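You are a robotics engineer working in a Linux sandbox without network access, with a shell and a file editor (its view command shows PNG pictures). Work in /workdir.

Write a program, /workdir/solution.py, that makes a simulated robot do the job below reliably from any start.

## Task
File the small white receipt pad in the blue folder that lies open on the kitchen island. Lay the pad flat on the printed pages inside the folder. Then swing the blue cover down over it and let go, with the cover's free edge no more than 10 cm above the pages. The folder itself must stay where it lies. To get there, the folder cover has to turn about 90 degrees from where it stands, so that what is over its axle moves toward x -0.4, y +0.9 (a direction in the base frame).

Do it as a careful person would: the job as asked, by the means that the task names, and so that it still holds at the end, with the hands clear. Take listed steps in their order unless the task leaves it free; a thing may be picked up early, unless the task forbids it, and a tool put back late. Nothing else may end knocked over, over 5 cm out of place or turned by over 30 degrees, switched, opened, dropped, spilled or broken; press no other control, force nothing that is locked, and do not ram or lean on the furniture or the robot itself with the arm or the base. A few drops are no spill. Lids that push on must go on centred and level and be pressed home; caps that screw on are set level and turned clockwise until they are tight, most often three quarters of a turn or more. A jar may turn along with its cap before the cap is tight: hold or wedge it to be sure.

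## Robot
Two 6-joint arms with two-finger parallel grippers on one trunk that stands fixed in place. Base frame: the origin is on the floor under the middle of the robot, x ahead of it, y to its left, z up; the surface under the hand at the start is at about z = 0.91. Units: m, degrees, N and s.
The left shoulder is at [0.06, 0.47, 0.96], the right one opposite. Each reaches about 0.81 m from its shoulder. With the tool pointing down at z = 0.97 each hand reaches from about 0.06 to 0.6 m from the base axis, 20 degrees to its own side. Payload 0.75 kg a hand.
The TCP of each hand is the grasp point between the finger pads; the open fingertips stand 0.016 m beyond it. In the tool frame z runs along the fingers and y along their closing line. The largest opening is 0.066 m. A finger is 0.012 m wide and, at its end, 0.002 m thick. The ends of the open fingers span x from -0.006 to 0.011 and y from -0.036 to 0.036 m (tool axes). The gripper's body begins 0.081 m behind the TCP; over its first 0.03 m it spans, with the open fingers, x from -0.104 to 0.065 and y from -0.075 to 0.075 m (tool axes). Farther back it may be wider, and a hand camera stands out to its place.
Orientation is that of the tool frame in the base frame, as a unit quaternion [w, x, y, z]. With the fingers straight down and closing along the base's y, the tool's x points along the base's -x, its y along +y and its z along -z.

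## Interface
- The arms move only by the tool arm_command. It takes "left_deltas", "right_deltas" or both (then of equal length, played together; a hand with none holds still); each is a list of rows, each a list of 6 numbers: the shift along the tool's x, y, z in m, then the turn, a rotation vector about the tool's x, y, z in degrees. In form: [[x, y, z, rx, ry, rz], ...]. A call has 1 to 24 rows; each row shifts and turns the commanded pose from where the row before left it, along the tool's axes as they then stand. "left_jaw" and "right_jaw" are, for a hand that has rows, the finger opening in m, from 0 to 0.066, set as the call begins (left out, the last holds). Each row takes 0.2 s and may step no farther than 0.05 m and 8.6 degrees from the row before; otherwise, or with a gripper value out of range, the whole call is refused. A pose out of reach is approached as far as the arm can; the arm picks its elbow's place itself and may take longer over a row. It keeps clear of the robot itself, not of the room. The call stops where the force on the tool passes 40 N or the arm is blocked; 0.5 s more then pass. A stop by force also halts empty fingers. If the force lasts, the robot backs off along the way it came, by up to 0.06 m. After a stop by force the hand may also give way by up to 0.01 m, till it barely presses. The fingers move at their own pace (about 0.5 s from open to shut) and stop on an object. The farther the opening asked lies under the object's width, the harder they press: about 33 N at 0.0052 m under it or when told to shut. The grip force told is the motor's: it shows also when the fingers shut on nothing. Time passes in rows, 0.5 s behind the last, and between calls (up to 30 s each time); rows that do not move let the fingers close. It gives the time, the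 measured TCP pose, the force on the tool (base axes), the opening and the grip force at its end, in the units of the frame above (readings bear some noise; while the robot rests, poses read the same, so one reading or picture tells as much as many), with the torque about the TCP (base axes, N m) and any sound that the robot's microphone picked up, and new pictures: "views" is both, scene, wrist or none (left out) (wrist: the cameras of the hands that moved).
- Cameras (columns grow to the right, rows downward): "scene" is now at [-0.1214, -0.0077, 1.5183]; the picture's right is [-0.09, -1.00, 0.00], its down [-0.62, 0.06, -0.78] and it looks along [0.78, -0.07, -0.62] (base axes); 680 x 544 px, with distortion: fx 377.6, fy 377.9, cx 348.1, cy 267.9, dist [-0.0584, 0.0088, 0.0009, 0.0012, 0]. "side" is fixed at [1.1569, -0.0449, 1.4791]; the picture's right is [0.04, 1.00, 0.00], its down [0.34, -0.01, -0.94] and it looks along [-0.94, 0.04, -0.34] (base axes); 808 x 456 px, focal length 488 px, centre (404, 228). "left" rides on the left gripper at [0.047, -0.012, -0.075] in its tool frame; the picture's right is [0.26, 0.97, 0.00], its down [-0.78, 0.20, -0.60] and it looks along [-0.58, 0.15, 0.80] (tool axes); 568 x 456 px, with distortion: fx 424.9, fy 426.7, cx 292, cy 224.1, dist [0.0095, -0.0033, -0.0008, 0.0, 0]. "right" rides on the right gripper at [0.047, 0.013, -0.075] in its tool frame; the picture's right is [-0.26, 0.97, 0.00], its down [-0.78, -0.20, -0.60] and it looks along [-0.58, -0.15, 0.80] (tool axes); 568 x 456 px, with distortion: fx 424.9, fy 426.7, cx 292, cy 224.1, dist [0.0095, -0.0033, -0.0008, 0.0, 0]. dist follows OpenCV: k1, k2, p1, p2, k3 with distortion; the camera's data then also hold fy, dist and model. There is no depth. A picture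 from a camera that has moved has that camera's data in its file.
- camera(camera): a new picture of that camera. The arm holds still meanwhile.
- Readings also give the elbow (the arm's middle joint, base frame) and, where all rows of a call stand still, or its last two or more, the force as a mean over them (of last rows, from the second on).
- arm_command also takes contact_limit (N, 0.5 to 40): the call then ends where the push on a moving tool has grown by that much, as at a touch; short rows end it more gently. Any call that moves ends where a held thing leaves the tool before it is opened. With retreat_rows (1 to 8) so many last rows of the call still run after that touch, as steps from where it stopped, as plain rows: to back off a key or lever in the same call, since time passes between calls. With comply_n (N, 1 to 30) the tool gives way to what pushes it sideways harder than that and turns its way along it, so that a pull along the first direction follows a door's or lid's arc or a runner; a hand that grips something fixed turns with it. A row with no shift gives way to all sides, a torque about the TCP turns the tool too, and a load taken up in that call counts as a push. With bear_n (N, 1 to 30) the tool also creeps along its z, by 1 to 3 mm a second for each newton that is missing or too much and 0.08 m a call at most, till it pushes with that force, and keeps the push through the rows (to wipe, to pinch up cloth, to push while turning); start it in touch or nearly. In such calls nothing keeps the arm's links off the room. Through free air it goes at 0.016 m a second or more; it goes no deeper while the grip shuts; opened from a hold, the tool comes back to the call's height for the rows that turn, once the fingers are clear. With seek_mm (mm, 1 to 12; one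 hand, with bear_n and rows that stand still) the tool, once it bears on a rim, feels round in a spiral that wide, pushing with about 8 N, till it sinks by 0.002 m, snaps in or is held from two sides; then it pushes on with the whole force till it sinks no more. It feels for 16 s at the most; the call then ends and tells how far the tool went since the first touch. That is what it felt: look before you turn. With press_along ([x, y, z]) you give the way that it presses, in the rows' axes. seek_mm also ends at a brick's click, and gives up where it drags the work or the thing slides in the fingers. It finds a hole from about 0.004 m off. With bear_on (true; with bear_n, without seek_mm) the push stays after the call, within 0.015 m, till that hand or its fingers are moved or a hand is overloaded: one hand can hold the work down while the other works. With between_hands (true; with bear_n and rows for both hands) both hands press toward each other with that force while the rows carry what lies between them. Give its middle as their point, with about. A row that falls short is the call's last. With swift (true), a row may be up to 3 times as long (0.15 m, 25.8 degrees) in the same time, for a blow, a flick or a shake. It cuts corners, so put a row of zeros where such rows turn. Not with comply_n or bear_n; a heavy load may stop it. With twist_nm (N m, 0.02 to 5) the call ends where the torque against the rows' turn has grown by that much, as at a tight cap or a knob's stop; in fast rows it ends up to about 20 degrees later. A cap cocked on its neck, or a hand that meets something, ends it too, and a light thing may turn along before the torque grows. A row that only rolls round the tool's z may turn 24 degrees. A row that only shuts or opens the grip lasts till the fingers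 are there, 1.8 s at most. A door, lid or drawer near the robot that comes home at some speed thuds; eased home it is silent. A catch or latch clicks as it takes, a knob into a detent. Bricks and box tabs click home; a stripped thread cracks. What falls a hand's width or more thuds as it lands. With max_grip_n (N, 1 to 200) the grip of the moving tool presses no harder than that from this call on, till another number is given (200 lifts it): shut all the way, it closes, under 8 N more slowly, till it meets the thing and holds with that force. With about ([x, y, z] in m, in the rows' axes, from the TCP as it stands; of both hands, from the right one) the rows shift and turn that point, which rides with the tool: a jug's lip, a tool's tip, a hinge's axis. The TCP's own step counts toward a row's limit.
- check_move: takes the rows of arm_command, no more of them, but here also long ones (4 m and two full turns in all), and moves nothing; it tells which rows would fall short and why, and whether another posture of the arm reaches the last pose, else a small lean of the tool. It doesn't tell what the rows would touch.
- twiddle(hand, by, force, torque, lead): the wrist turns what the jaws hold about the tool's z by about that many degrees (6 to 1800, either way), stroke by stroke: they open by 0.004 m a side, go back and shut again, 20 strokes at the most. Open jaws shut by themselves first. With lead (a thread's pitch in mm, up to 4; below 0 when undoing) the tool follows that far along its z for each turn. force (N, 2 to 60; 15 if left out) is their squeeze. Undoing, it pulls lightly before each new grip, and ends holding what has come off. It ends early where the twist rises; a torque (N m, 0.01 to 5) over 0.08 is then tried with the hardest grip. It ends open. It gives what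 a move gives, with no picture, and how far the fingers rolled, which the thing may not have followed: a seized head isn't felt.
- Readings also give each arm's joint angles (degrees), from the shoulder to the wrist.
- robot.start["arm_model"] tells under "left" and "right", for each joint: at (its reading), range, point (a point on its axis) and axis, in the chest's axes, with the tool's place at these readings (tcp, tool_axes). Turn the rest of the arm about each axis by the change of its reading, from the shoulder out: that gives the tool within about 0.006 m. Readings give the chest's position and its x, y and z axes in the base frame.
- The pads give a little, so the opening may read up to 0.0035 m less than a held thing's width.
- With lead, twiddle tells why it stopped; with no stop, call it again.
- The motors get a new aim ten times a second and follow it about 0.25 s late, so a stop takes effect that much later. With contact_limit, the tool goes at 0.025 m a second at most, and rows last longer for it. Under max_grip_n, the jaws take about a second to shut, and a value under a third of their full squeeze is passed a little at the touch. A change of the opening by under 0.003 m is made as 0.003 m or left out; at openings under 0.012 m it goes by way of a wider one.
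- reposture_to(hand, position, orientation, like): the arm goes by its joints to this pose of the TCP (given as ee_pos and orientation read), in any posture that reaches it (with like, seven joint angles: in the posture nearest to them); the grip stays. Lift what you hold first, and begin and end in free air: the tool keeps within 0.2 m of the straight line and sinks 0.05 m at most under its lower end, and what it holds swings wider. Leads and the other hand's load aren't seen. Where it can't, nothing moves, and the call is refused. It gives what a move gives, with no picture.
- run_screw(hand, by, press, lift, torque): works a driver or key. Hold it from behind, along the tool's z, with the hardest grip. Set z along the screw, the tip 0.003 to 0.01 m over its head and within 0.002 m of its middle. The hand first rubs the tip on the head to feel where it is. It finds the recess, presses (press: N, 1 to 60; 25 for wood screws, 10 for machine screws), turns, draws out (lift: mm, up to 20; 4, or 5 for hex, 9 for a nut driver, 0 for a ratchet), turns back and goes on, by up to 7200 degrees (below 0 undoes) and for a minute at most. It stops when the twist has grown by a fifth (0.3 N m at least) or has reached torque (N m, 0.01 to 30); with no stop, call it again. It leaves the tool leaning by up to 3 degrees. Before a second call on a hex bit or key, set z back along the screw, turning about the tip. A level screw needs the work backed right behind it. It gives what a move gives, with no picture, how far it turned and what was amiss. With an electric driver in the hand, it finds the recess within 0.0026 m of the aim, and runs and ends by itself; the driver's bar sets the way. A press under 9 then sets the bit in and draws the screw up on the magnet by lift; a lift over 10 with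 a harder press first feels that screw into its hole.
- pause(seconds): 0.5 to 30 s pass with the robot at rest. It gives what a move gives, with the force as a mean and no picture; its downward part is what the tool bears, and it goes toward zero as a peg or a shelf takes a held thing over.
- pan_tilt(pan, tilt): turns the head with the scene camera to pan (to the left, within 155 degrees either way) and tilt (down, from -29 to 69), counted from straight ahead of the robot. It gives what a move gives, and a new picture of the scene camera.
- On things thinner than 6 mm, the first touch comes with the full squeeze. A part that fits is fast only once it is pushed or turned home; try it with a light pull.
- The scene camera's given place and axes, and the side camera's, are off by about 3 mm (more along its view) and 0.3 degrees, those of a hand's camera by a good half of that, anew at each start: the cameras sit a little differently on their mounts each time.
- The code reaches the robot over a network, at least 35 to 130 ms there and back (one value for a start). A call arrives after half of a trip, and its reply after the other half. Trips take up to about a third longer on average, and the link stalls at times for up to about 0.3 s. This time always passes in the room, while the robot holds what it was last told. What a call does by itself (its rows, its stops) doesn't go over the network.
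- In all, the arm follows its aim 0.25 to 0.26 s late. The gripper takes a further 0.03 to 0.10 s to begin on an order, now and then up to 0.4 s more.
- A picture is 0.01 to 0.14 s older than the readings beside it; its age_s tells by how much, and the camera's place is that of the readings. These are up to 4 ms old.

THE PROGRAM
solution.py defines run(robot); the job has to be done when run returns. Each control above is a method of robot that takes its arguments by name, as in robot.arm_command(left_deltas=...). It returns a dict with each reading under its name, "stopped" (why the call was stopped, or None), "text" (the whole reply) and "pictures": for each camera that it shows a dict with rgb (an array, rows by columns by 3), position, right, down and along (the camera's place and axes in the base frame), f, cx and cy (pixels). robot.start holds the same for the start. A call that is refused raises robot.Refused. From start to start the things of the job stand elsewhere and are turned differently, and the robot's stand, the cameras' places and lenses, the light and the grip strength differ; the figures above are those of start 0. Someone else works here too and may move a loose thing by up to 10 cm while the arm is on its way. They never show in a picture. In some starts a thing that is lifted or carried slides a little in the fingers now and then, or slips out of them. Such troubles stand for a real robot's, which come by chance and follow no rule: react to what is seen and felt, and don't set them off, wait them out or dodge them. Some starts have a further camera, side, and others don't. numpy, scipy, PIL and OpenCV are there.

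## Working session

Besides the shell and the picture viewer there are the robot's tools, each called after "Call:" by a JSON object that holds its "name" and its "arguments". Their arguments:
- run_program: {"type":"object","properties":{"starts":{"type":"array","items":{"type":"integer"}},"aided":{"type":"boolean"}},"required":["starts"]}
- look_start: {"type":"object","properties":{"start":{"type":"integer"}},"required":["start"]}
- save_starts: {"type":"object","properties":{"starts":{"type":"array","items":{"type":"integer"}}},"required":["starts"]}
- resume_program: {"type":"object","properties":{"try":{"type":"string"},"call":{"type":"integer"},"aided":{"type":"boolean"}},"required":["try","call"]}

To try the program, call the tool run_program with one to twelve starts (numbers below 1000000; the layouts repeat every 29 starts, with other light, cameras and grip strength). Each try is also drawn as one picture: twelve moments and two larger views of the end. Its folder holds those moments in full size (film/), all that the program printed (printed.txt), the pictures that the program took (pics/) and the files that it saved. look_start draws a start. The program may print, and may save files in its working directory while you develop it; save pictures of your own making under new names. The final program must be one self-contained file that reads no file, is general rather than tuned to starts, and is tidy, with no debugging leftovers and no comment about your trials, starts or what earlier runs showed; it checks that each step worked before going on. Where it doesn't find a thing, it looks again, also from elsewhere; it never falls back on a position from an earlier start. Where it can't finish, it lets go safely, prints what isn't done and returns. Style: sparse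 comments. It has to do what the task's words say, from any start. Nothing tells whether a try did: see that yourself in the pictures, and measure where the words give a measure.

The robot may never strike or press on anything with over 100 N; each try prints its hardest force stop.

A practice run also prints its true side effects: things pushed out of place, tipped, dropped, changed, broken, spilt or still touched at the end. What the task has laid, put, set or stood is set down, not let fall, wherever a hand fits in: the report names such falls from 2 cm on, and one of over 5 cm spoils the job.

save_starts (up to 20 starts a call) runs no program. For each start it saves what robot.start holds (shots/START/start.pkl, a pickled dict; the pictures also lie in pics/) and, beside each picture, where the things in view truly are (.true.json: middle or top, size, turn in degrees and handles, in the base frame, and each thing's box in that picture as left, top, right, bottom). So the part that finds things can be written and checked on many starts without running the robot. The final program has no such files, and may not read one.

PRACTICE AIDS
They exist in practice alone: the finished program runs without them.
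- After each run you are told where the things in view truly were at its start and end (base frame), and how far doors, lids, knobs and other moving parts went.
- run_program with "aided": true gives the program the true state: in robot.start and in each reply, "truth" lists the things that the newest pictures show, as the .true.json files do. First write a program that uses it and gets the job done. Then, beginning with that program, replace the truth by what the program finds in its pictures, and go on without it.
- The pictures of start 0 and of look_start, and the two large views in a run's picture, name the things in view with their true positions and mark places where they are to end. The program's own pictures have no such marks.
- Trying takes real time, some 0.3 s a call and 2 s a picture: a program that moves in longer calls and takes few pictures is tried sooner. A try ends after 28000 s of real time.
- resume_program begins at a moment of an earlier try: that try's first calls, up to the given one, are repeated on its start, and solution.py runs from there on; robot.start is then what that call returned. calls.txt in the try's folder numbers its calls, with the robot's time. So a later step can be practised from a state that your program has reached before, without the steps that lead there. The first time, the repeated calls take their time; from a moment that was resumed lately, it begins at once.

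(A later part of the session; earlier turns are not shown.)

Call:
{"name": "run_program", "arguments": {"starts": [149,154,156,157,159,161,163,165,167,168,169,171]}}

```text
start 149: the program ran to its end; ended at 208 s after 111 calls; force stops 0; side effects: none; picture: runs/032_start149/film.png
truly, at the start (base frame, m): receipt pad middle [0.47, -0.214, 0.914], turned -86.0 degrees; blue folder middle [0.484, 0.101, 0.923], turned -69.0 degrees; folder cover middle [0.418, 0.272, 1.092], turned to 100.0 degrees (shut 0.0, open 170.0)
truly, at the end (base frame, m): receipt pad middle [0.504, 0.113, 0.94], turned -59.0 degrees; blue folder middle [0.484, 0.101, 0.923], turned -69.0 degrees; folder cover middle [0.484, 0.101, 0.949], turned to 3.9 degrees (shut 0.0, open 170.0)
truly, parts that move: folder cover turns from 0 (shut) to 170 (open) degrees: 100 at the start, 3.9 to 100 on the way, 3.9 at the end; island tool top drawer slides from 0 (shut) to 368 (open) mm: 0 at the start, 0 to 0 on the way, 0 at the end; island pill drawer slides from 0 (shut) to 368 (open) mm: 0 at the start, 0 to 0 on the way, 0 at the end; Sunday lid turns from 0 (shut) to 125 (open) degrees: -0 at the start, -0 to -0 on the way, -0 at the end; Saturday lid turns from 0 (shut) to 125 (open) degrees: -0 at the start, -0 to -0 on the way, -0 at the end; island tool second drawer slides from 0 (shut) to 368 (open) mm: 0 at the start, 0 to 0 on the way, 0 at the end; Friday lid turns from 0 (shut) to 125 (open) degrees: -0 at the start, -0 to -0 on the way, -0 at the end; Thursday lid turns from 0 (shut) to 125 (open) degrees: -0 at the start, -0 to -0 on the way, -0 at the end
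Done: the pad is filed, and the free edge of the cover is 2 cm above the pages.

start 154: the program ran to its end; ended at 185 s after 101 calls; force stops 0; side effects: none; picture: runs/032_start154/film.png
truly, at the start (base frame, m): receipt pad middle [0.445, -0.264, 0.914], turned -155.0 degrees; blue folder middle [0.334, 0.1, 0.923], turned -112.0 degrees; folder cover middle [0.402, 0.271, 1.092], turned to 100.0 degrees (shut 0.0, open 170.0); chestnut middle [0.568, -0.423, 0.924], turned -90.0 degrees; blood orange half middle [0.57, 0.577, 0.939], turned -90.0 degrees; hickory nut middle [0.567, -0.378, 0.924], turned -90.0 degrees; nut dish middle [0.59, -0.4, 0.922], turned -90.0 degrees; walnut middle [0.613, -0.422, 0.929], turned -90.0 degrees; black walnut middle [0.612, -0.377, 0.931], turned -90.0 degrees; dish cloth middle [0.603, 0.398, 0.913], its own corners [[0.514, 0.491, 0.913], [0.509, 0.314, 0.913], [0.686, 0.307, 0.913], [0.692, 0.484, 0.913]], 100% lying open; orange half middle [0.57, 0.663, 0.941], turned -90.0 degrees; Monday lid middle [0.561, 0.258, 0.934], turned to -0.0 degrees (shut 0.0, open 125.0); Tuesday lid middle [0.561, 0.232, 0.934], turned to -0.0 degrees (shut 0.0, open 125.0); maple board middle [0.615, 0.62, 0.917], turned -90.0 degrees; tangelo half middle [0.658, 0.577, 0.944], turned -90.0 degrees; Wednesday lid middle [0.561, 0.206, 0.934], turned to -0.0 degrees (shut 0.0, open 125.0)
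truly, at the end (base frame, m): receipt pad middle [0.352, 0.117, 0.94], turned -131.0 degrees; blue folder middle [0.334, 0.1, 0.923], turned -112.0 degrees; folder cover middle [0.335, 0.102, 0.964], turned to 9.4 degrees (shut 0.0, open 170.0); chestnut middle [0.568, -0.423, 0.924], turned -90.0 degrees; blood orange half middle [0.57, 0.577, 0.939], turned -90.0 degrees; hickory nut middle [0.567, -0.378, 0.924], turned -90.0 degrees; nut dish middle [0.59, -0.4, 0.922], turned -90.0 degrees; walnut middle [0.613, -0.422, 0.929], turned -90.0 degrees; dish cloth middle [0.603, 0.398, 0.913], its own corners [[0.514, 0.491, 0.913], [0.509, 0.314, 0.913], [0.686, 0.307, 0.913], [0.692, 0.484, 0.913]], 100% lying open; black walnut middle [0.612, -0.377, 0.931], turned -90.0 degrees; orange half middle [0.57, 0.663, 0.941], turned -90.0 degrees; Monday lid middle [0.561, 0.258, 0.934], turned to -0.0 degrees (shut 0.0, open 125.0); Tuesday lid middle [0.561, 0.232, 0.934], turned to -0.0 degrees (shut 0.0, open 125.0); maple board middle [0.615, 0.62, 0.917], turned -90.0 degrees; tangelo half middle [0.658, 0.577, 0.944], turned -90.0 degrees; Wednesday lid middle [0.561, 0.206, 0.934], turned to -0.0 degrees (shut 0.0, open 125.0)
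truly, parts that move: folder cover turns from 0 (shut) to 170 (open) degrees: 100 at the start, 9.4 to 100 on the way, 9.4 at the end; Monday lid turns from 0 (shut) to 125 (open) degrees: -0 at the start, -0 to -0 on the way, -0 at the end; Tuesday lid turns from 0 (shut) to 125 (open) degrees: -0 at the start, -0 to -0 on the way, -0 at the end; Wednesday lid turns from 0 (shut) to 125 (open) degrees: -0 at the start, -0 to -0 on the way, -0 at the end; island tool top drawer slides from 0 (shut) to 368 (open) mm: 0 at the start, 0 to 0 on the way, 0 at the end; island pill drawer slides from 0 (shut) to 368 (open) mm: 0 at the start, 0 to 0 on the way, 0 at the end; Sunday lid turns from 0 (shut) to 125 (open) degrees: -0 at the start, -0 to -0 on the way, -0 at the end; island preserves drawer slides from 0 (shut) to 368 (open) mm: 0 at the start, 0 to 0 on the way, 0 at the end
Done: the pad is filed, and the free edge of the cover is 5 cm above the pages.

start 156: the program ran to its end; ended at 222 s after 120 calls; force stops 0; side effects: none; picture: runs/032_start156/film.png
truly, at the start (base frame, m): receipt pad middle [0.586, -0.263, 0.914], turned -98.0 degrees; blue folder middle [0.521, 0.005, 0.923], turned -92.0 degrees; folder cover middle [0.526, 0.189, 1.092], turned to 100.0 degrees (shut 0.0, open 170.0)
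truly, at the end (base frame, m): receipt pad middle [0.522, 0.012, 0.94], turned -32.0 degrees; blue folder middle [0.521, 0.005, 0.923], turned -91.0 degrees; folder cover middle [0.521, 0.006, 0.956], turned to 6.3 degrees (shut 0.0, open 170.0)
truly, parts that move: folder cover turns from 0 (shut) to 170 (open) degrees: 100 at the start, 6.3 to 100.1 on the way, 6.3 at the end; island pill drawer slides from 0 (shut) to 368 (open) mm: 0 at the start, 0 to 0 on the way, 0 at the end; Sunday lid turns from 0 (shut) to 125 (open) degrees: -0 at the start, -0 to -0 on the way, -0 at the end; Saturday lid turns from 0 (shut) to 125 (open) degrees: -0 at the start, -0 to -0 on the way, -0 at the end; Friday lid turns from 0 (shut) to 125 (open) degrees: -0 at the start, -0 to -0 on the way, -0 at the end; Thursday lid turns from 0 (shut) to 125 (open) degrees: -0 at the start, -0 to -0 on the way, -0 at the end; Wednesday lid turns from 0 (shut) to 125 (open) degrees: -0 at the start, -0 to -0 on the way, -0 at the end; Tuesday lid turns from 0 (shut) to 125 (open) degrees: -0 at the start, -0 to -0 on the way, -0 at the end
Done: the pad is filed, and the free edge of the cover is 3 cm above the pages.

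start 157: the program ran to its end; ended at 194 s after 102 calls; force stops 0; side effects: none; picture: runs/032_start157/film.png
truly, at the start (base frame, m): receipt pad middle [0.351, -0.195, 0.914], turned 126.0 degrees; blue folder middle [0.352, 0.09, 0.923], turned 78.0 degrees; folder cover middle [0.314, -0.09, 1.092], turned to 100.0 degrees (shut 0.0, open 170.0); chestnut middle [0.568, -0.431, 0.924], turned -90.0 degrees; hickory nut middle [0.567, -0.386, 0.924], turned -90.0 degrees; nut dish middle [0.59, -0.408, 0.922], turned -90.0 degrees; dish cloth middle [0.603, 0.498, 0.913], its own corners [[0.514, 0.591, 0.913], [0.509, 0.414, 0.913], [0.686, 0.407, 0.913], [0.692, 0.584, 0.913]], 100% lying open; walnut middle [0.613, -0.43, 0.929], turned -90.0 degrees; black walnut middle [0.612, -0.385, 0.931], turned -90.0 degrees; blood orange half middle [0.57, 0.677, 0.939], turned -90.0 degrees; Monday lid middle [0.561, 0.25, 0.934], turned to -0.0 degrees (shut 0.0, open 125.0); island preserves drawer middle [0.418, 0.392, 0.771], slid to 0.0 (shut 0.0, open 0.368); island tool top drawer middle [0.418, -0.578, 0.771], slid to 0.0 (shut 0.0, open 0.368); Tuesday lid middle [0.561, 0.224, 0.934], turned to -0.0 degrees (shut 0.0, open 125.0); Wednesday lid middle [0.561, 0.198, 0.934], turned to -0.0 degrees (shut 0.0, open 125.0); lid middle [0.68, 0.32, 0.983], turned -90.0 degrees
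truly, at the end (base frame, m): receipt pad middle [0.358, 0.1, 0.94], turned 130.0 degrees; blue folder middle [0.352, 0.09, 0.923], turned 78.0 degrees; folder cover middle [0.352, 0.089, 0.956], turned to 6.3 degrees (shut 0.0, open 170.0); chestnut middle [0.568, -0.431, 0.924], turned -90.0 degrees; hickory nut middle [0.567, -0.386, 0.924], turned -90.0 degrees; nut dish middle [0.59, -0.408, 0.922], turned -90.0 degrees; dish cloth middle [0.603, 0.498, 0.913], its own corners [[0.514, 0.591, 0.913], [0.509, 0.414, 0.913], [0.686, 0.407, 0.913], [0.692, 0.584, 0.913]], 100% lying open; walnut middle [0.613, -0.43, 0.929], turned -90.0 degrees; black walnut middle [0.612, -0.385, 0.931], turned -90.0 degrees; blood orange half middle [0.57, 0.677, 0.939], turned -90.0 degrees; Monday lid middle [0.561, 0.25, 0.934], turned to -0.0 degrees (shut 0.0, open 125.0); island preserves drawer middle [0.418, 0.392, 0.771], slid to 0.0 (shut 0.0, open 0.368); island tool top drawer middle [0.418, -0.578, 0.771], slid to 0.0 (shut 0.0, open 0.368); Tuesday lid middle [0.561, 0.224, 0.934], turned to -0.0 degrees (shut 0.0, open 125.0); Wednesday lid middle [0.561, 0.198, 0.934], turned to -0.0 degrees (shut 0.0, open 125.0); lid middle [0.68, 0.32, 0.983], turned -90.0 degrees
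truly, parts that move: folder cover turns from 0 (shut) to 170 (open) degrees: 100 at the start, 6.3 to 100 on the way, 6.3 at the end; Monday lid turns from 0 (shut) to 125 (open) degrees: -0 at the start, -0 to -0 on the way, -0 at the end; island preserves drawer slides from 0 (shut) to 368 (open) mm: 0 at the start, 0 to 0 on the way, 0 at the end; island tool top drawer slides from 0 (shut) to 368 (open) mm: 0 at the start, 0 to 0 on the way, 0 at the end; Tuesday lid turns from 0 (shut) to 125 (open) degrees: -0 at the start, -0 to -0 on the way, -0 at the end; Wednesday lid turns from 0 (shut) to 125 (open) degrees: -0 at the start, -0 to -0 on the way, -0 at the end; island pill drawer slides from 0 (shut) to 368 (open) mm: 0 at the start, 0 to 0 on the way, 0 at the end; Sunday lid turns from 0 (shut) to 125 (open) degrees: -0 at the start, -0 to -0 on the way, -0 at the end
Done: the pad is filed, and the free edge of the cover is 3 cm above the pages.

start 159: the program ran to its end; ended at 195 s after 106 calls; force stops 0; side effects: none; picture: runs/032_start159/film.png
truly, at the start (base frame, m): receipt pad middle [0.387, -0.265, 0.914], turned 2.0 degrees; blue folder middle [0.383, 0.183, 0.923], turned 105.0 degrees; folder cover middle [0.43, 0.005, 1.092], turned to 100.0 degrees (shut 0.0, open 170.0); chestnut middle [0.618, -0.375, 0.924], turned -90.0 degrees; Monday lid middle [0.611, 0.306, 0.934], turned to -0.0 degrees (shut 0.0, open 125.0); hickory nut middle [0.617, -0.33, 0.924], turned -90.0 degrees; island preserves drawer middle [0.468, 0.442, 0.771], slid to 0.0 (shut 0.0, open 0.368); island tool top drawer middle [0.468, -0.528, 0.771], slid to 0.0 (shut 0.0, open 0.368); Tuesday lid middle [0.611, 0.28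, 0.934], turned to -0.0 degrees (shut 0.0, open 125.0); nut dish middle [0.64, -0.352, 0.922], turned -90.0 degrees; dish cloth middle [0.653, 0.548, 0.913], its own corners [[0.564, 0.641, 0.913], [0.559, 0.464, 0.913], [0.736, 0.457, 0.913], [0.742, 0.634, 0.913]], 100% lying open; walnut middle [0.663, -0.374, 0.929], turned -90.0 degrees; Wednesday lid middle [0.611, 0.254, 0.934], turned to -0.0 degrees (shut 0.0, open 125.0); black walnut middle [0.662, -0.329, 0.931], turned -90.0 degrees
truly, at the end (base frame, m): receipt pad middle [0.399, 0.2, 0.94], turned 49.0 degrees; blue folder middle [0.383, 0.183, 0.923], turned 105.0 degrees; folder cover middle [0.383, 0.182, 0.955], turned to 5.9 degrees (shut 0.0, open 170.0); chestnut middle [0.618, -0.375, 0.924], turned -90.0 degrees; hickory nut middle [0.617, -0.33, 0.924], turned -90.0 degrees; Monday lid middle [0.611, 0.306, 0.934], turned to -0.0 degrees (shut 0.0, open 125.0); island preserves drawer middle [0.468, 0.442, 0.771], slid to 0.0 (shut 0.0, open 0.368); island tool top drawer middle [0.468, -0.528, 0.771], slid to 0.0 (shut 0.0, open 0.368); Tuesday lid middle [0.611, 0.28, 0.934], turned to -0.0 degrees (shut 0.0, open 125.0); nut dish middle [0.64, -0.352, 0.922], turned -90.0 degrees; dish cloth middle [0.653, 0.548, 0.913], its own corners [[0.564, 0.641, 0.913], [0.559, 0.464, 0.913], [0.736, 0.457, 0.913], [0.742, 0.634, 0.913]], 100% lying open; walnut middle [0.663, -0.374, 0.929], turned -90.0 degrees; Wednesday lid middle [0.611, 0.254, 0.934], turned to -0.0 degrees (shut 0.0, open 125.0); black walnut middle [0.662, -0.329, 0.931], turned -90.0 degrees
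truly, parts that move: folder cover turns from 0 (shut) to 170 (open) degrees: 100 at the start, 5.9 to 100 on the way, 5.9 at the end; Monday lid turns from 0 (shut) to 125 (open) degrees: -0 at the start, -0 to -0 on the way, -0 at the end; island preserves drawer slides from 0 (shut) to 368 (open) mm: 0 at the start, 0 to 0 on the way, 0 at the end; island tool top drawer slides from 0 (shut) to 368 (open) mm: 0 at the start, 0 to 0 on the way, 0 at the end; Tuesday lid turns from 0 (shut) to 125 (open) degrees: -0 at the start, -0 to -0 on the way, -0 at the end; Wednesday lid turns from 0 (shut) to 125 (open) degrees: -0 at the start, -0 to -0 on the way, -0 at the end; island pill drawer slides from 0 (shut) to 368 (open) mm: 0 at the start, 0 to 0 on the way, 0 at the end; island tool second drawer slides from 0 (shut) to 368 (open) mm: 0 at the start, 0 to 0 on the way, 0 at the end
Done: the pad is filed, and the free edge of the cover is 3 cm above the pages.

start 161: the program ran to its end; ended at 202 s after 110 calls; force stops 0; side effects: none; picture: runs/032_start161/film.png
truly, at the start (base frame, m): receipt pad middle [0.415, -0.25, 0.914], turned -24.0 degrees; blue folder middle [0.344, 0.172, 0.923], turned -174.0 degrees; folder cover middle [0.527, 0.191, 1.092], turned to 100.0 degrees (shut 0.0, open 170.0); Monday lid middle [0.561, 0.355, 0.934], turned to -0.0 degrees (shut 0.0, open 125.0); Tuesday lid middle [0.561, 0.329, 0.934], turned to -0.0 degrees (shut 0.0, open 125.0); Wednesday lid middle [0.561, 0.303, 0.934], turned to -0.0 degrees (shut 0.0, open 125.0); chestnut middle [0.568, -0.326, 0.924], turned -90.0 degrees; Thursday lid middle [0.561, 0.277, 0.934], turned to -0.0 degrees (shut 0.0, open 125.0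); island preserves drawer middle [0.418, 0.492, 0.771], slid to 0.0 (shut 0.0, open 0.368); island tool top drawer middle [0.418, -0.478, 0.771], slid to 0.0 (shut 0.0, open 0.368); weekly pill box middle [0.562, 0.277, 0.921], turned -90.0 degrees; hickory nut middle [0.567, -0.281, 0.924], turned -90.0 degrees; Friday lid middle [0.561, 0.251, 0.934], turned to -0.0 degrees (shut 0.0, open 125.0); dish cloth middle [0.603, 0.598, 0.913], its own corners [[0.514, 0.691, 0.913], [0.509, 0.514, 0.913], [0.686, 0.507, 0.913], [0.692, 0.684, 0.913]], 100% lying open; nut dish middle [0.59, -0.303, 0.922], turned -90.0 degrees; walnut middle [0.613, -0.325, 0.929], turned -90.0 degrees
truly, at the end (base frame, m): receipt pad middle [0.363, 0.189, 0.94], turned 29.0 degrees; blue folder middle [0.344, 0.172, 0.923], turned -174.0 degrees; folder cover middle [0.346, 0.172, 0.961], turned to 8.3 degrees (shut 0.0, open 170.0); Monday lid middle [0.561, 0.355, 0.934], turned to -0.0 degrees (shut 0.0, open 125.0); Tuesday lid middle [0.561, 0.329, 0.934], turned to -0.0 degrees (shut 0.0, open 125.0); Wednesday lid middle [0.561, 0.303, 0.934], turned to -0.0 degrees (shut 0.0, open 125.0); chestnut middle [0.568, -0.326, 0.924], turned -90.0 degrees; Thursday lid middle [0.561, 0.277, 0.934], turned to -0.0 degrees (shut 0.0, open 125.0); island preserves drawer middle [0.418, 0.492, 0.771], slid to 0.0 (shut 0.0, open 0.368); island tool top drawer middle [0.418, -0.478, 0.771], slid to 0.0 (shut 0.0, open 0.368); weekly pill box middle [0.562, 0.277, 0.921], turned -90.0 degrees; hickory nut middle [0.567, -0.281, 0.924], turned -90.0 degrees; Friday lid middle [0.561, 0.251, 0.934], turned to -0.0 degrees (shut 0.0, open 125.0); dish cloth middle [0.603, 0.598, 0.913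], its own corners [[0.514, 0.691, 0.913], [0.509, 0.514, 0.913], [0.686, 0.507, 0.913], [0.692, 0.684, 0.913]], 100% lying open; nut dish middle [0.59, -0.303, 0.922], turned -90.0 degrees; walnut middle [0.613, -0.325, 0.929], turned -90.0 degrees
truly, parts that move: folder cover turns from 0 (shut) to 170 (open) degrees: 100 at the start, 8.3 to 100 on the way, 8.3 at the end; Monday lid turns from 0 (shut) to 125 (open) degrees: -0 at the start, -0 to -0 on the way, -0 at the end; Tuesday lid turns from 0 (shut) to 125 (open) degrees: -0 at the start, -0 to -0 on the way, -0 at the end; Wednesday lid turns from 0 (shut) to 125 (open) degrees: -0 at the start, -0 to -0 on the way, -0 at the end; Thursday lid turns from 0 (shut) to 125 (open) degrees: -0 at the start, -0 to -0 on the way, -0 at the end; island preserves drawer slides from 0 (shut) to 368 (open) mm: 0 at the start, 0 to 0 on the way, 0 at the end; island tool top drawer slides from 0 (shut) to 368 (open) mm: 0 at the start, 0 to 0 on the way, 0 at the end; Friday lid turns from 0 (shut) to 125 (open) degrees: -0 at the start, -0 to -0 on the way, -0 at the end
Done: the pad is filed, and the free edge of the cover is 4 cm above the pages.

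start 163: the program ran to its end; ended at 194 s after 107 calls; force stops 0; side effects: none; picture: runs/032_start163/film.png
truly, at the start (base frame, m): receipt pad middle [0.326, -0.206, 0.914], turned -23.0 degrees; blue folder middle [0.342, 0.119, 0.923], turned -172.0 degrees; folder cover middle [0.524, 0.145, 1.092], turned to 100.0 degrees (shut 0.0, open 170.0); Monday lid middle [0.561, 0.358, 0.934], turned to -0.0 degrees (shut 0.0, open 125.0); Tuesday lid middle [0.561, 0.332, 0.934], turned to -0.0 degrees (shut 0.0, open 125.0); Wednesday lid middle [0.561, 0.306, 0.934], turned to -0.0 degrees (shut 0.0, open 125.0); chestnut middle [0.568, -0.323, 0.924], turned -90.0 degrees; dish cloth middle [0.603, 0.498, 0.913], its own corners [[0.514, 0.591, 0.913], [0.509, 0.414, 0.913], [0.686, 0.407, 0.913], [0.692, 0.584, 0.913]], 100% lying open; Thursday lid middle [0.561, 0.28, 0.934], turned to -0.0 degrees (shut 0.0, open 125.0); hickory nut middle [0.567, -0.278, 0.924], turned -90.0 degrees; weekly pill box middle [0.562, 0.28, 0.921], turned -90.0 degrees; blood orange half middle [0.57, 0.677, 0.939], turned -90.0 degrees; Friday lid middle [0.561, 0.254, 0.934], turned to -0.0 degrees (shut 0.0, open 125.0); nut dish middle [0.59, -0.3, 0.922], turned -90.0 degrees; island preserves drawer middle [0.418, 0.392, 0.771], slid to 0.0 (shut 0.0, open 0.368); walnut middle [0.613, -0.322, 0.929], turned -90.0 degrees
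truly, at the end (base frame, m): receipt pad middle [0.359, 0.124, 0.94], turned 8.0 degrees; blue folder middle [0.342, 0.119, 0.923], turned -172.0 degrees; folder cover middle [0.343, 0.119, 0.959], turned to 7.4 degrees (shut 0.0, open 170.0); Monday lid middle [0.561, 0.358, 0.934], turned to -0.0 degrees (shut 0.0, open 125.0); Tuesday lid middle [0.561, 0.332, 0.934], turned to -0.0 degrees (shut 0.0, open 125.0); Wednesday lid middle [0.561, 0.306, 0.934], turned to -0.0 degrees (shut 0.0, open 125.0); chestnut middle [0.568, -0.323, 0.924], turned -90.0 degrees; dish cloth middle [0.603, 0.498, 0.913], its own corners [[0.514, 0.591, 0.913], [0.509, 0.414, 0.913], [0.686, 0.407, 0.913], [0.692, 0.584, 0.913]], 100% lying open; Thursday lid middle [0.561, 0.28, 0.934], turned to -0.0 degrees (shut 0.0, open 125.0); hickory nut middle [0.567, -0.278, 0.924], turned -90.0 degrees; weekly pill box middle [0.562, 0.28, 0.921], turned -90.0 degrees; blood orange half middle [0.57, 0.677, 0.939], turned -90.0 degrees; Friday lid middle [0.561, 0.254, 0.934], turned to -0.0 degrees (shut 0.0, open 125.0); island preserves drawer middle [0.418, 0.392, 0.771], slid to 0.0 (shut 0.0, open 0.368); nut dish middle [0.59, -0.3, 0.922], turned -90.0 degrees; walnut middle [0.613, -0.322, 0.929], turned -90.0 degrees
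truly, parts that move: folder cover turns from 0 (shut) to 170 (open) degrees: 100 at the start, 7.4 to 100 on the way, 7.4 at the end; Monday lid turns from 0 (shut) to 125 (open) degrees: -0 at the start, -0 to -0 on the way, -0 at the end; Tuesday lid turns from 0 (shut) to 125 (open) degrees: -0 at the start, -0 to -0 on the way, -0 at the end; Wednesday lid turns from 0 (shut) to 125 (open) degrees: -0 at the start, -0 to -0 on the way, -0 at the end; Thursday lid turns from 0 (shut) to 125 (open) degrees: -0 at the start, -0 to -0 on the way, -0 at the end; Friday lid turns from 0 (shut) to 125 (open) degrees: -0 at the start, -0 to -0 on the way, -0 at the end; island preserves drawer slides from 0 (shut) to 368 (open) mm: 0 at the start, 0 to 0 on the way, 0 at the end; island tool top drawer slides from 0 (shut) to 368 (open) mm: 0 at the start, 0 to 0 on the way, 0 at the end
Done: the pad is filed, and the free edge of the cover is 4 cm above the pages.

start 165: the program ran to its end; ended at 208 s after 117 calls; force stops 0; side effects: none; picture: runs/032_start165/film.png
truly, at the start (base frame, m): receipt pad middle [0.422, -0.31, 0.914], turned 115.0 degrees; blue folder middle [0.399, 0.135, 0.923], turned -94.0 degrees; folder cover middle [0.412, 0.318, 1.092], turned to 100.0 degrees (shut 0.0, open 170.0); chestnut middle [0.568, -0.423, 0.924], turned -90.0 degrees; blood orange half middle [0.57, 0.577, 0.939], turned -90.0 degrees; hickory nut middle [0.567, -0.378, 0.924], turned -90.0 degrees; nut dish middle [0.59, -0.4, 0.922], turned -90.0 degrees; walnut middle [0.613, -0.422, 0.929], turned -90.0 degrees; dish cloth middle [0.603, 0.398, 0.913], its own corners [[0.514, 0.491, 0.913], [0.509, 0.314, 0.913], [0.686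, 0.307, 0.913], [0.692, 0.484, 0.913]], 100% lying open; black walnut middle [0.612, -0.377, 0.931], turned -90.0 degrees; orange half middle [0.57, 0.663, 0.941], turned -90.0 degrees; Monday lid middle [0.561, 0.258, 0.934], turned to -0.0 degrees (shut 0.0, open 125.0); Tuesday lid middle [0.561, 0.232, 0.934], turned to -0.0 degrees (shut 0.0, open 125.0); maple board middle [0.615, 0.62, 0.917], turned -90.0 degrees; Wednesday lid middle [0.561, 0.206, 0.934], turned to -0.0 degrees (shut 0.0, open 125.0); tangelo half middle [0.658, 0.577, 0.944], turned -90.0 degrees
truly, at the end (base frame, m): receipt pad middle [0.412, 0.151, 0.94], turned 148.0 degrees; blue folder middle [0.399, 0.135, 0.923], turned -94.0 degrees; folder cover middle [0.399, 0.137, 0.964], turned to 9.3 degrees (shut 0.0, open 170.0); chestnut middle [0.568, -0.423, 0.924], turned -90.0 degrees; blood orange half middle [0.57, 0.577, 0.939], turned -90.0 degrees; hickory nut middle [0.567, -0.378, 0.924], turned -90.0 degrees; nut dish middle [0.59, -0.4, 0.922], turned -90.0 degrees; walnut middle [0.613, -0.422, 0.929], turned -90.0 degrees; dish cloth middle [0.603, 0.398, 0.913], its own corners [[0.514, 0.491, 0.913], [0.509, 0.314, 0.913], [0.686, 0.307, 0.913], [0.692, 0.484, 0.913]], 100% lying open; black walnut middle [0.612, -0.377, 0.931], turned -90.0 degrees; orange half middle [0.57, 0.663, 0.941], turned -90.0 degrees; Monday lid middle [0.561, 0.258, 0.934], turned to -0.0 degrees (shut 0.0, open 125.0); Tuesday lid middle [0.561, 0.232, 0.934], turned to -0.0 degrees (shut 0.0, open 125.0); maple board middle [0.615, 0.62, 0.917], turned -90.0 degrees; Wednesday lid middle [0.561, 0.206, 0.934], turned to -0.0 degrees (shut 0.0, open 125.0); tangelo half middle [0.658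, 0.577, 0.944], turned -90.0 degrees
truly, parts that move: folder cover turns from 0 (shut) to 170 (open) degrees: 100 at the start, 9.3 to 100 on the way, 9.3 at the end; Monday lid turns from 0 (shut) to 125 (open) degrees: -0 at the start, -0 to -0 on the way, -0 at the end; Tuesday lid turns from 0 (shut) to 125 (open) degrees: -0 at the start, -0 to -0 on the way, -0 at the end; Wednesday lid turns from 0 (shut) to 125 (open) degrees: -0 at the start, -0 to -0 on the way, -0 at the end; island tool top drawer slides from 0 (shut) to 368 (open) mm: 0 at the start, 0 to 0 on the way, 0 at the end; island pill drawer slides from 0 (shut) to 368 (open) mm: 0 at the start, 0 to 0 on the way, 0 at the end; island preserves drawer slides from 0 (shut) to 368 (open) mm: 0 at the start, 0 to 0 on the way, 0 at the end; Thursday lid turns from 0 (shut) to 125 (open) degrees: -0 at the start, -0 to -0 on the way, -0 at the end
Done: the pad is filed, and the free edge of the cover is 5 cm above the pages.

start 167: the program ran to its end; ended at 208 s after 116 calls; force stops 0; side effects: none; picture: runs/032_start167/film.png
truly, at the start (base frame, m): receipt pad middle [0.565, -0.253, 0.914], turned -119.0 degrees; blue folder middle [0.52, 0.077, 0.923], turned -99.0 degrees; folder cover middle [0.547, 0.259, 1.092], turned to 100.0 degrees (shut 0.0, open 170.0)
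truly, at the end (base frame, m): receipt pad middle [0.538, 0.081, 0.94], turned -86.0 degrees; blue folder middle [0.52, 0.077, 0.923], turned -99.0 degrees; folder cover middle [0.52, 0.078, 0.958], turned to 7.2 degrees (shut 0.0, open 170.0)
truly, parts that move: folder cover turns from 0 (shut) to 170 (open) degrees: 100 at the start, 7.2 to 100 on the way, 7.2 at the end; island tool top drawer slides from 0 (shut) to 368 (open) mm: 0 at the start, 0 to 0 on the way, 0 at the end; island pill drawer slides from 0 (shut) to 368 (open) mm: 0 at the start, 0 to 0 on the way, 0 at the end; Sunday lid turns from 0 (shut) to 125 (open) degrees: -0 at the start, -0 to -0 on the way, -0 at the end; Saturday lid turns from 0 (shut) to 125 (open) degrees: -0 at the start, -0 to -0 on the way, -0 at the end; Friday lid turns from 0 (shut) to 125 (open) degrees: -0 at the start, -0 to -0 on the way, -0 at the end; island tool second drawer slides from 0 (shut) to 368 (open) mm: 0 at the start, 0 to 0 on the way, 0 at the end; Thursday lid turns from 0 (shut) to 125 (open) degrees: -0 at the start, -0 to -0 on the way, -0 at the end
Done: the pad is filed, and the free edge of the cover is 4 cm above the pages.

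start 168: the program ran to its end; ended at 198 s after 102 calls; force stops 0; side effects: none; picture: runs/032_start168/film.png
truly, at the start (base frame, m): receipt pad middle [0.438, -0.167, 0.914], turned -83.0 degrees; blue folder middle [0.34, 0.13, 0.923], turned 70.0 degrees; folder cover middle [0.277, -0.042, 1.092], turned to 100.0 degrees (shut 0.0, open 170.0); Monday lid middle [0.561, 0.35, 0.934], turned to -0.0 degrees (shut 0.0, open 125.0); Tuesday lid middle [0.561, 0.324, 0.934], turned to -0.0 degrees (shut 0.0, open 125.0); chestnut middle [0.568, -0.331, 0.924], turned -90.0 degrees; Wednesday lid middle [0.561, 0.298, 0.934], turned to -0.0 degrees (shut 0.0, open 125.0); Thursday lid middle [0.561, 0.272, 0.934], turned to -0.0 degrees (shut 0.0, open 125.0); hickory nut middle [0.567, -0.286, 0.924], turned -90.0 degrees; island tool top drawer middle [0.418, -0.478, 0.771], slid to 0.0 (shut 0.0, open 0.368); island preserves drawer middle [0.418, 0.492, 0.771], slid to 0.0 (shut 0.0, open 0.368); weekly pill box middle [0.562, 0.272, 0.921], turned -90.0 degrees; dish cloth middle [0.603, 0.598, 0.913], its own corners [[0.514, 0.691, 0.913], [0.509, 0.514, 0.913], [0.686, 0.507, 0.913], [0.692, 0.684, 0.913]], 100% lying open; Friday lid middle [0.561, 0.246, 0.934], turned to -0.0 degrees (shut 0.0, open 125.0); nut dish middle [0.59, -0.308, 0.922], turned -90.0 degrees; walnut middle [0.613, -0.33, 0.929], turned -90.0 degrees
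truly, at the end (base frame, m): receipt pad middle [0.33, 0.145, 0.94], turned -68.0 degrees; blue folder middle [0.34, 0.13, 0.923], turned 70.0 degrees; folder cover middle [0.34, 0.129, 0.954], turned to 5.7 degrees (shut 0.0, open 170.0); Monday lid middle [0.561, 0.35, 0.934], turned to -0.0 degrees (shut 0.0, open 125.0); Tuesday lid middle [0.561, 0.324, 0.934], turned to -0.0 degrees (shut 0.0, open 125.0); chestnut middle [0.568, -0.331, 0.924], turned -90.0 degrees; Wednesday lid middle [0.561, 0.298, 0.934], turned to -0.0 degrees (shut 0.0, open 125.0); Thursday lid middle [0.561, 0.272, 0.934], turned to -0.0 degrees (shut 0.0, open 125.0); hickory nut middle [0.567, -0.286, 0.924], turned -90.0 degrees; island tool top drawer middle [0.418, -0.478, 0.771], slid to 0.0 (shut 0.0, open 0.368); island preserves drawer middle [0.418, 0.492, 0.771], slid to 0.0 (shut 0.0, open 0.368); weekly pill box middle [0.562, 0.272, 0.921], turned -90.0 degrees; Friday lid middle [0.561, 0.246, 0.934], turned to -0.0 degrees (shut 0.0, open 125.0); dish cloth middle [0.603, 0.598, 0.913], its own corners [[0.514, 0.691, 0.913], [0.509, 0.514, 0.913], [0.686, 0.507, 0.913], [0.692, 0.684, 0.913]], 100% lying open; nut dish middle [0.59, -0.308, 0.922], turned -90.0 degrees; walnut middle [0.613, -0.33, 0.929], turned -90.0 degrees
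truly, parts that move: folder cover turns from 0 (shut) to 170 (open) degrees: 100 at the start, 5.7 to 100 on the way, 5.7 at the end; Monday lid turns from 0 (shut) to 125 (open) degrees: -0 at the start, -0 to -0 on the way, -0 at the end; Tuesday lid turns from 0 (shut) to 125 (open) degrees: -0 at the start, -0 to -0 on the way, -0 at the end; Wednesday lid turns from 0 (shut) to 125 (open) degrees: -0 at the start, -0 to -0 on the way, -0 at the end; Thursday lid turns from 0 (shut) to 125 (open) degrees: -0 at the start, -0 to -0 on the way, -0 at the end; island tool top drawer slides from 0 (shut) to 368 (open) mm: 0 at the start, 0 to 0 on the way, 0 at the end; island preserves drawer slides from 0 (shut) to 368 (open) mm: 0 at the start, 0 to 0 on the way, 0 at the end; Friday lid turns from 0 (shut) to 125 (open) degrees: -0 at the start, -0 to -0 on the way, -0 at the end
Done: the pad is filed, and the free edge of the cover is 2 cm above the pages.

start 169: the program ran to its end; ended at 216 s after 114 calls; force stops 0; side effects: none; picture: runs/032_start169/film.png
truly, at the start (base frame, m): receipt pad middle [0.525, -0.236, 0.914], turned -25.0 degrees; blue folder middle [0.515, 0.071, 0.923], turned 1.0 degrees; folder cover middle [0.331, 0.068, 1.092], turned to 100.0 degrees (shut 0.0, open 170.0)
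truly, at the end (base frame, m): receipt pad middle [0.534, 0.08, 0.94], turned 39.0 degrees; blue folder middle [0.515, 0.071, 0.923], turned 1.0 degrees; folder cover middle [0.514, 0.071, 0.958], turned to 7.2 degrees (shut 0.0, open 170.0)
truly, parts that move: folder cover turns from 0 (shut) to 170 (open) degrees: 100 at the start, 7.2 to 100 on the way, 7.2 at the end; island tool top drawer slides from 0 (shut) to 368 (open) mm: 0 at the start, 0 to 0 on the way, 0 at the end; island pill drawer slides from 0 (shut) to 368 (open) mm: 0 at the start, 0 to 0 on the way, 0 at the end; Sunday lid turns from 0 (shut) to 125 (open) degrees: -0 at the start, -0 to -0 on the way, -0 at the end; pill crusher lever turns from 0 (shut) to 75 (open) degrees: -0 at the start, -0 to -0 on the way, -0 at the end; island preserves drawer slides from 0 (shut) to 368 (open) mm: 0 at the start, 0 to 0 on the way, 0 at the end; Thursday lid turns from 0 (shut) to 125 (open) degrees: -0 at the start, -0 to -0 on the way, -0 at the end; Wednesday lid turns from 0 (shut) to 125 (open) degrees: -0 at the start, -0 to -0 on the way, -0 at the end
Done: the pad is filed, and the free edge of the cover is 4 cm above the pages.

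start 171: the program ran to its end; ended at 208 s after 110 calls; force stops 0; side effects: none; picture: runs/032_start171/film.png
truly, at the start (base frame, m): receipt pad middle [0.41, -0.235, 0.914], turned -83.0 degrees; blue folder middle [0.396, 0.088, 0.923], turned -1.0 degrees; folder cover middle [0.212, 0.091, 1.092], turned to 100.0 degrees (shut 0.0, open 170.0); chestnut middle [0.618, -0.423, 0.924], turned -90.0 degrees; hickory nut middle [0.617, -0.378, 0.924], turned -90.0 degrees; blood orange half middle [0.62, 0.577, 0.939], turned -90.0 degrees; nut dish middle [0.64, -0.4, 0.922], turned -90.0 degrees; walnut middle [0.663, -0.422, 0.929], turned -90.0 degrees; orange half middle [0.62, 0.663, 0.941], turned -90.0 degrees; dish cloth middle [0.653, 0.398, 0.913], its own corners [[0.564, 0.491, 0.913], [0.559, 0.314, 0.913], [0.736, 0.307, 0.913], [0.742, 0.484, 0.913]], 100% lying open; black walnut middle [0.662, -0.377, 0.931], turned -90.0 degrees; Monday lid middle [0.611, 0.258, 0.934], turned to -0.0 degrees (shut 0.0, open 125.0)
truly, at the end (base frame, m): receipt pad middle [0.389, 0.103, 0.94], turned 18.0 degrees; blue folder middle [0.396, 0.088, 0.923], turned -1.0 degrees; folder cover middle [0.395, 0.088, 0.959], turned to 7.5 degrees (shut 0.0, open 170.0); chestnut middle [0.618, -0.423, 0.924], turned -90.0 degrees; hickory nut middle [0.617, -0.378, 0.924], turned -90.0 degrees; blood orange half middle [0.62, 0.577, 0.939], turned -90.0 degrees; nut dish middle [0.64, -0.4, 0.922], turned -90.0 degrees; walnut middle [0.663, -0.422, 0.929], turned -90.0 degrees; orange half middle [0.62, 0.663, 0.941], turned -90.0 degrees; black walnut middle [0.662, -0.377, 0.931], turned -90.0 degrees; dish cloth middle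 [0.653, 0.398, 0.913], its own corners [[0.564, 0.491, 0.913], [0.559, 0.314, 0.913], [0.736, 0.307, 0.913], [0.742, 0.484, 0.913]], 100% lying open; Monday lid middle [0.611, 0.258, 0.934], turned to -0.0 degrees (shut 0.0, open 125.0)
truly, parts that move: folder cover turns from 0 (shut) to 170 (open) degrees: 100 at the start, 7.5 to 100 on the way, 7.5 at the end; Monday lid turns from 0 (shut) to 125 (open) degrees: -0 at the start, -0 to -0 on the way, -0 at the end; island tool top drawer slides from 0 (shut) to 368 (open) mm: 0 at the start, 0 to 0 on the way, 0 at the end; island pill drawer slides from 0 (shut) to 368 (open) mm: 0 at the start, 0 to 0 on the way, 0 at the end; Sunday lid turns from 0 (shut) to 125 (open) degrees: -0 at the start, -0 to -0 on the way, -0 at the end; Saturday lid turns from 0 (shut) to 125 (open) degrees: -0 at the start, -0 to -0 on the way, -0 at the end; Friday lid turns from 0 (shut) to 125 (open) degrees: -0 at the start, -0 to -0 on the way, -0 at the end; Thursday lid turns from 0 (shut) to 125 (open) degrees: -0 at the start, -0 to -0 on the way, -0 at the end
Done: the pad is filed, and the free edge of the cover is 4 cm above the pages.
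```

View /workdir/runs/032_start163/film.png

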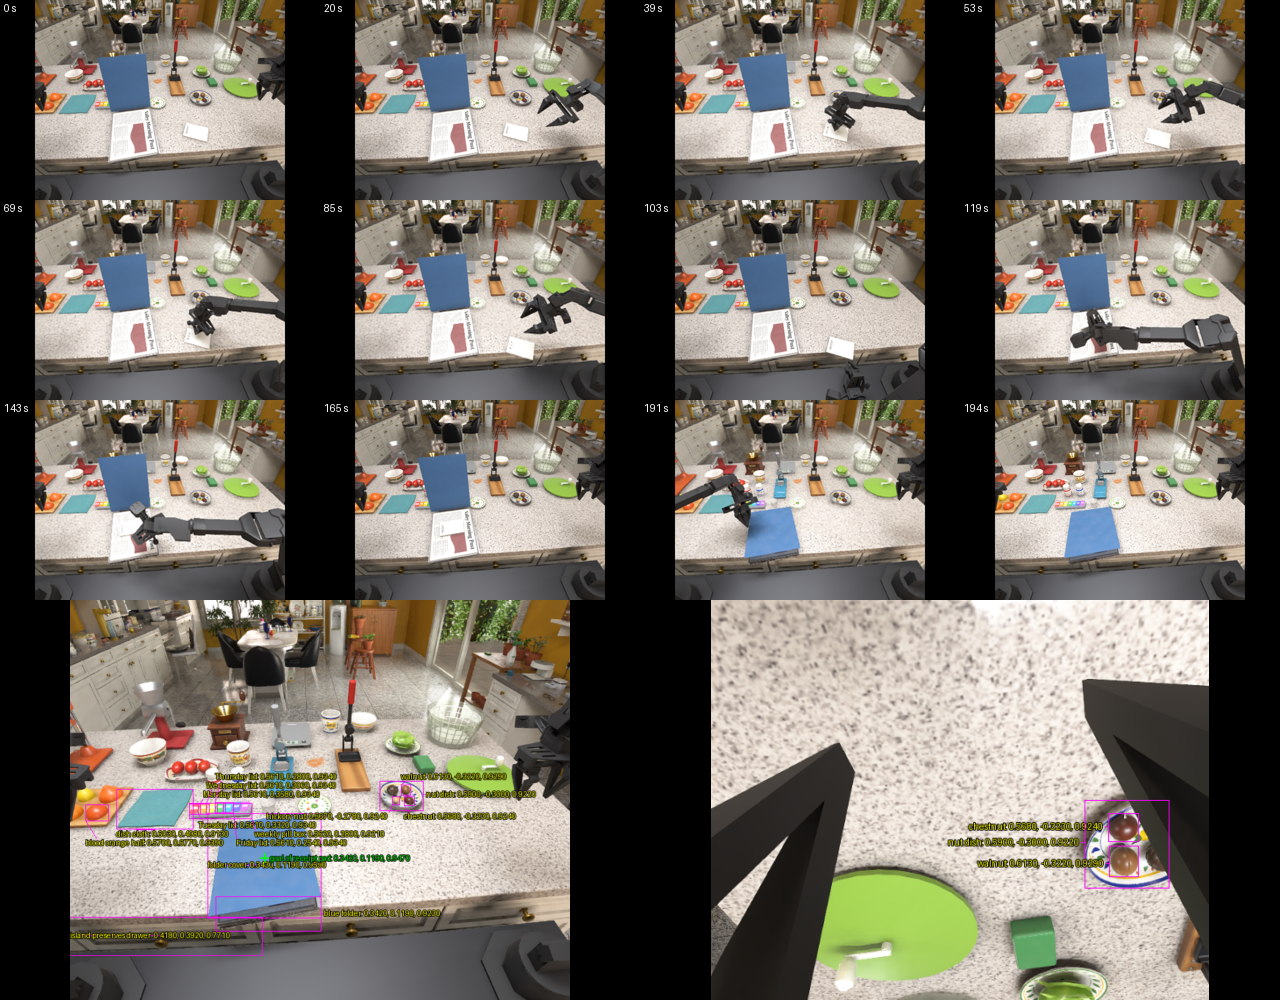

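```bash
cd /workdir; cp solution.py dev/keep_032_final.py; cat dev/t19.py; cat dev/t13.py; cat dev/x_drop.py
```

```text
from t13 import *
rng=np.random.default_rng(int(sys.argv[1]));n=int(sys.argv[2]);bad=0
for it in range(n):
    s=it%29;j,pad=setup(s);room=j.room;R=j.right
    de=rng.choice([-.05,0,0,.05]);e=np.clip(room.edge.p[0]+de,.22,.47);de=e-room.edge.p[0];dy=rng.uniform(-.05,.05)
    room.edge=level(e,0,TOP,0.);f=room.folder
    room.folder=level(e+rng.uniform(.095,.16),np.clip(f.p[1]+dy,-.15,.2),PAGES,f.yaw+rng.uniform(-15,15)*DEG)
    while True:
        p=level(e+rng.uniform(.06,.26),pad.p[1]+dy+rng.uniform(-.1,.1),TOP+.008,rng.uniform(0,np.pi))
        if room.beside_folder(p.place(PAD_RIM)).min()>.015:break
    pad=p;stage='look'
    def mv(arm,pose,load=()):
        q=arm.solve(pose) if isinstance(pose,Pose) else pose;room.route(arm,q,load);arm.goal=q
    def slide(pad,at,shifts):
        _,P,arm=min(((*room.plan_slide(a,[at,*(at+x for x in shifts)]),a) for a in j.arms),key=first)
        if P is None:return False
        mv(arm,P[0]);arm.goal=arm.solve(P[-1]);j.moved=pad.shifted(shifts[-1]);return True
    j.slide=slide
    def look(t):
        _,P,arm=min([(*room.plan_look(a,t),a) for a in j.arms],key=first)
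        if P is None:raise Failure('no look')
        mv(arm,P)
    try:
        for k in range(5):
            stage='look';look(pad.p);stage='spot';spot,roll=j.grasp_spot(pad)
            if norm(spot.p-pad.p)<.006:break
            stage='slide'
            if not j.slide_to_edge(pad,spot):raise Failure('no slide')
            pad=j.moved
        else: raise Failure('wanders')
        stage='grasp';P=room.plan_grasp(R,pad,roll)[1];g=P[2];h=Hold(roll,pad.yaw-np.arctan2(g.R[1,2],g.R[0,2]),norm((pad.p-g.p)[:2]))
        mv(R,P[0]);R.goal=R.solve(P[-1]);R.jaw=0;stage='lay';c,Q=room.plan_lay(R,h)
        if Q is None:raise Failure('no lay')
        a=Q[1].R[:,2];yaw=np.arctan2(a[1],a[0]);m=Q[1].p+a*(h.middle+h.far)-turn(Z,yaw)@X*h.far;laid=Pose(m,turn(Z,yaw+h.skew))
        mv(R,Q[0],[h.spheres()]);R.goal=R.solve(Q[-1]);R.jaw=WIDE;stage='park';mv(R,R.home);stage='look2';look(m)
        if room.overhang(laid)>.02:
            stage='nudge %.0f in %.0f'%(1000*room.overhang(laid),-1000*room.beside_folder(m))
            if not j.slide_inward(laid):raise Failure('no nudge')
        stage='shut'
        for a in j.arms:mv(a,a.home)
        arm,P=j.plan_push(7*DEG);arm.jaw=0.;mv(arm,P[0]);room.angle=45*DEG;j.plan_push(7*DEG)
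    except Failure as x:
        bad+=1;print(it,s,stage,x,'edge',e,'folder',room.folder.p[:2],round(room.folder.yaw/DEG),'pad',pad.p[:2],round(pad.yaw/DEG),flush=True)
print('bad',bad,'of',n)
"""Offline dry run of the plans of a whole job."""
import os,time,sys,types
from ut import load
exec(''.join(open(f).read() for f in('p1_head.py','p2_vision.py','p3_arm.py','p4_plan.py','p5_job.py')))
def LOG(*a):pass
np.set_printoptions(precision=3,suppress=True,linewidth=200)
EDGE=[22,37,32,27,37,27,37,47,37,22,27,42,22,27,27,27,22,32,22,32,22,37,42,22,37,32,27,32,32]
Arm.joints=property(lambda s:s.goal)
def setup(s):
    d,th=load(s);j=Job(types.SimpleNamespace(start=d));f=th['blue folder'];p=th['receipt pad']
    j.room=Room(j.arms,level(EDGE[s%29]/100,0,TOP,0.),level(*f['centre'][:2],PAGES,f['yaw']*DEG),100*DEG)
    return j,level(*p['centre'][:2],TOP+.008,(p['yaw']+90)*DEG)
def go(j,arm,pose,load=()):
    t=time.time();q=arm.solve(pose) if isinstance(pose,Pose) else pose
    try:P=densify(j.room.route(arm,q,load),2*DEG)
    except Failure: arm.goal=q;return 'NOWAY'
    arm.goal=q;F=arm.forward(P);o='%.0fs L%.2f g%.0f'%(time.time()-t,norm(np.diff(F.p,axis=0)).sum(),1000*j.room.clearance(arm,P,arm.jaw,load).min())
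    if load:
        c=F.p+F.R[...,2]*.04;o+=' z%.2f out%.2f'%(c[:,2].max(),(norm(np.diff(c,axis=0))*(j.room.edge.local(c)[1:,0]<0)).sum())
    return o
if __name__=='__main__':
  for s in map(int,sys.argv[1:]):
    j,pad=setup(s);R=j.right;room=j.room;t=time.time()
    spot,roll=j.grasp_spot(pad);o=[s,'%.0fs'%(time.time()-t),'dy %.0f'%((spot.p-pad.p)[1]*1000),'roll %d'%np.sign(roll)]
    P=room.plan_grasp(R,spot,roll)[1];g=P[2];hold=Hold(roll,pad.yaw-np.arctan2(g.R[1,2],g.R[0,2]),norm((spot.p-g.p)[:2]))
    R.goal=R.solve(room.plan_look(R,spot.p)[1]);o+=['|',go(j,R,P[0])]
    R.goal=R.solve(P[-1]);R.jaw=0;c,Q=room.plan_lay(R,hold);a=Q[1].R[:,2]
    o+=['| lay %.1f yaw %.0f pitch %.0f'%(c,np.arctan2(a[1],a[0])/DEG,np.arcsin(-a[2])/DEG),go(j,R,Q[0],[hold.spheres()])]
    R.goal=R.solve(Q[-1]);R.jaw=WIDE;o+=['|',go(j,R,R.home)]
    print(*o,flush=True)

_lay = Job.lay
def _drop_lay(self, hold, done=[]):
    if done: return _lay(self, hold)
    done.append(1); arm = self.right
    above = self.room.plan_lay(arm, hold)[1][0]
    path = densify(self.room.route(arm, arm.solve(above), [hold.spheres()]), 0.3 * DEG)
    d = self.room.beside_folder(arm.forward(path).place(hold.middle * Z[None])[:, 0])
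    want = DROP[int(abs(self.robot.start['pictures']['scene']['position'][0]) * 1e4) % len(DROP)]
    k = int(np.argmax(d < want)); LOG('DROP at', want)
    arm.follow(path[:k + 1], 0.1); arm.set_jaw(WIDE); arm.line(arm.pose.shifted(-0.03 * arm.pose.R[:, 2]), speed=0.2)
    P = arm.pose; side = np.cross(Z, P.R[:, 2]); side /= norm(side)
    arm.line(Pose(P.p + 0.01 * Z, P.R @ turn(Z, 0.9))); arm.line(Pose(P.p + 0.01 * Z - 0.02 * P.R[:, 2], P.R @ turn(Z, 1.4)))
    arm.set_jaw(0.0); LOG('dropped', arm.gap, TRUE(self.robot))
Job.lay = _drop_lay
DROP = [0.01, 0.025, 0.04]
```

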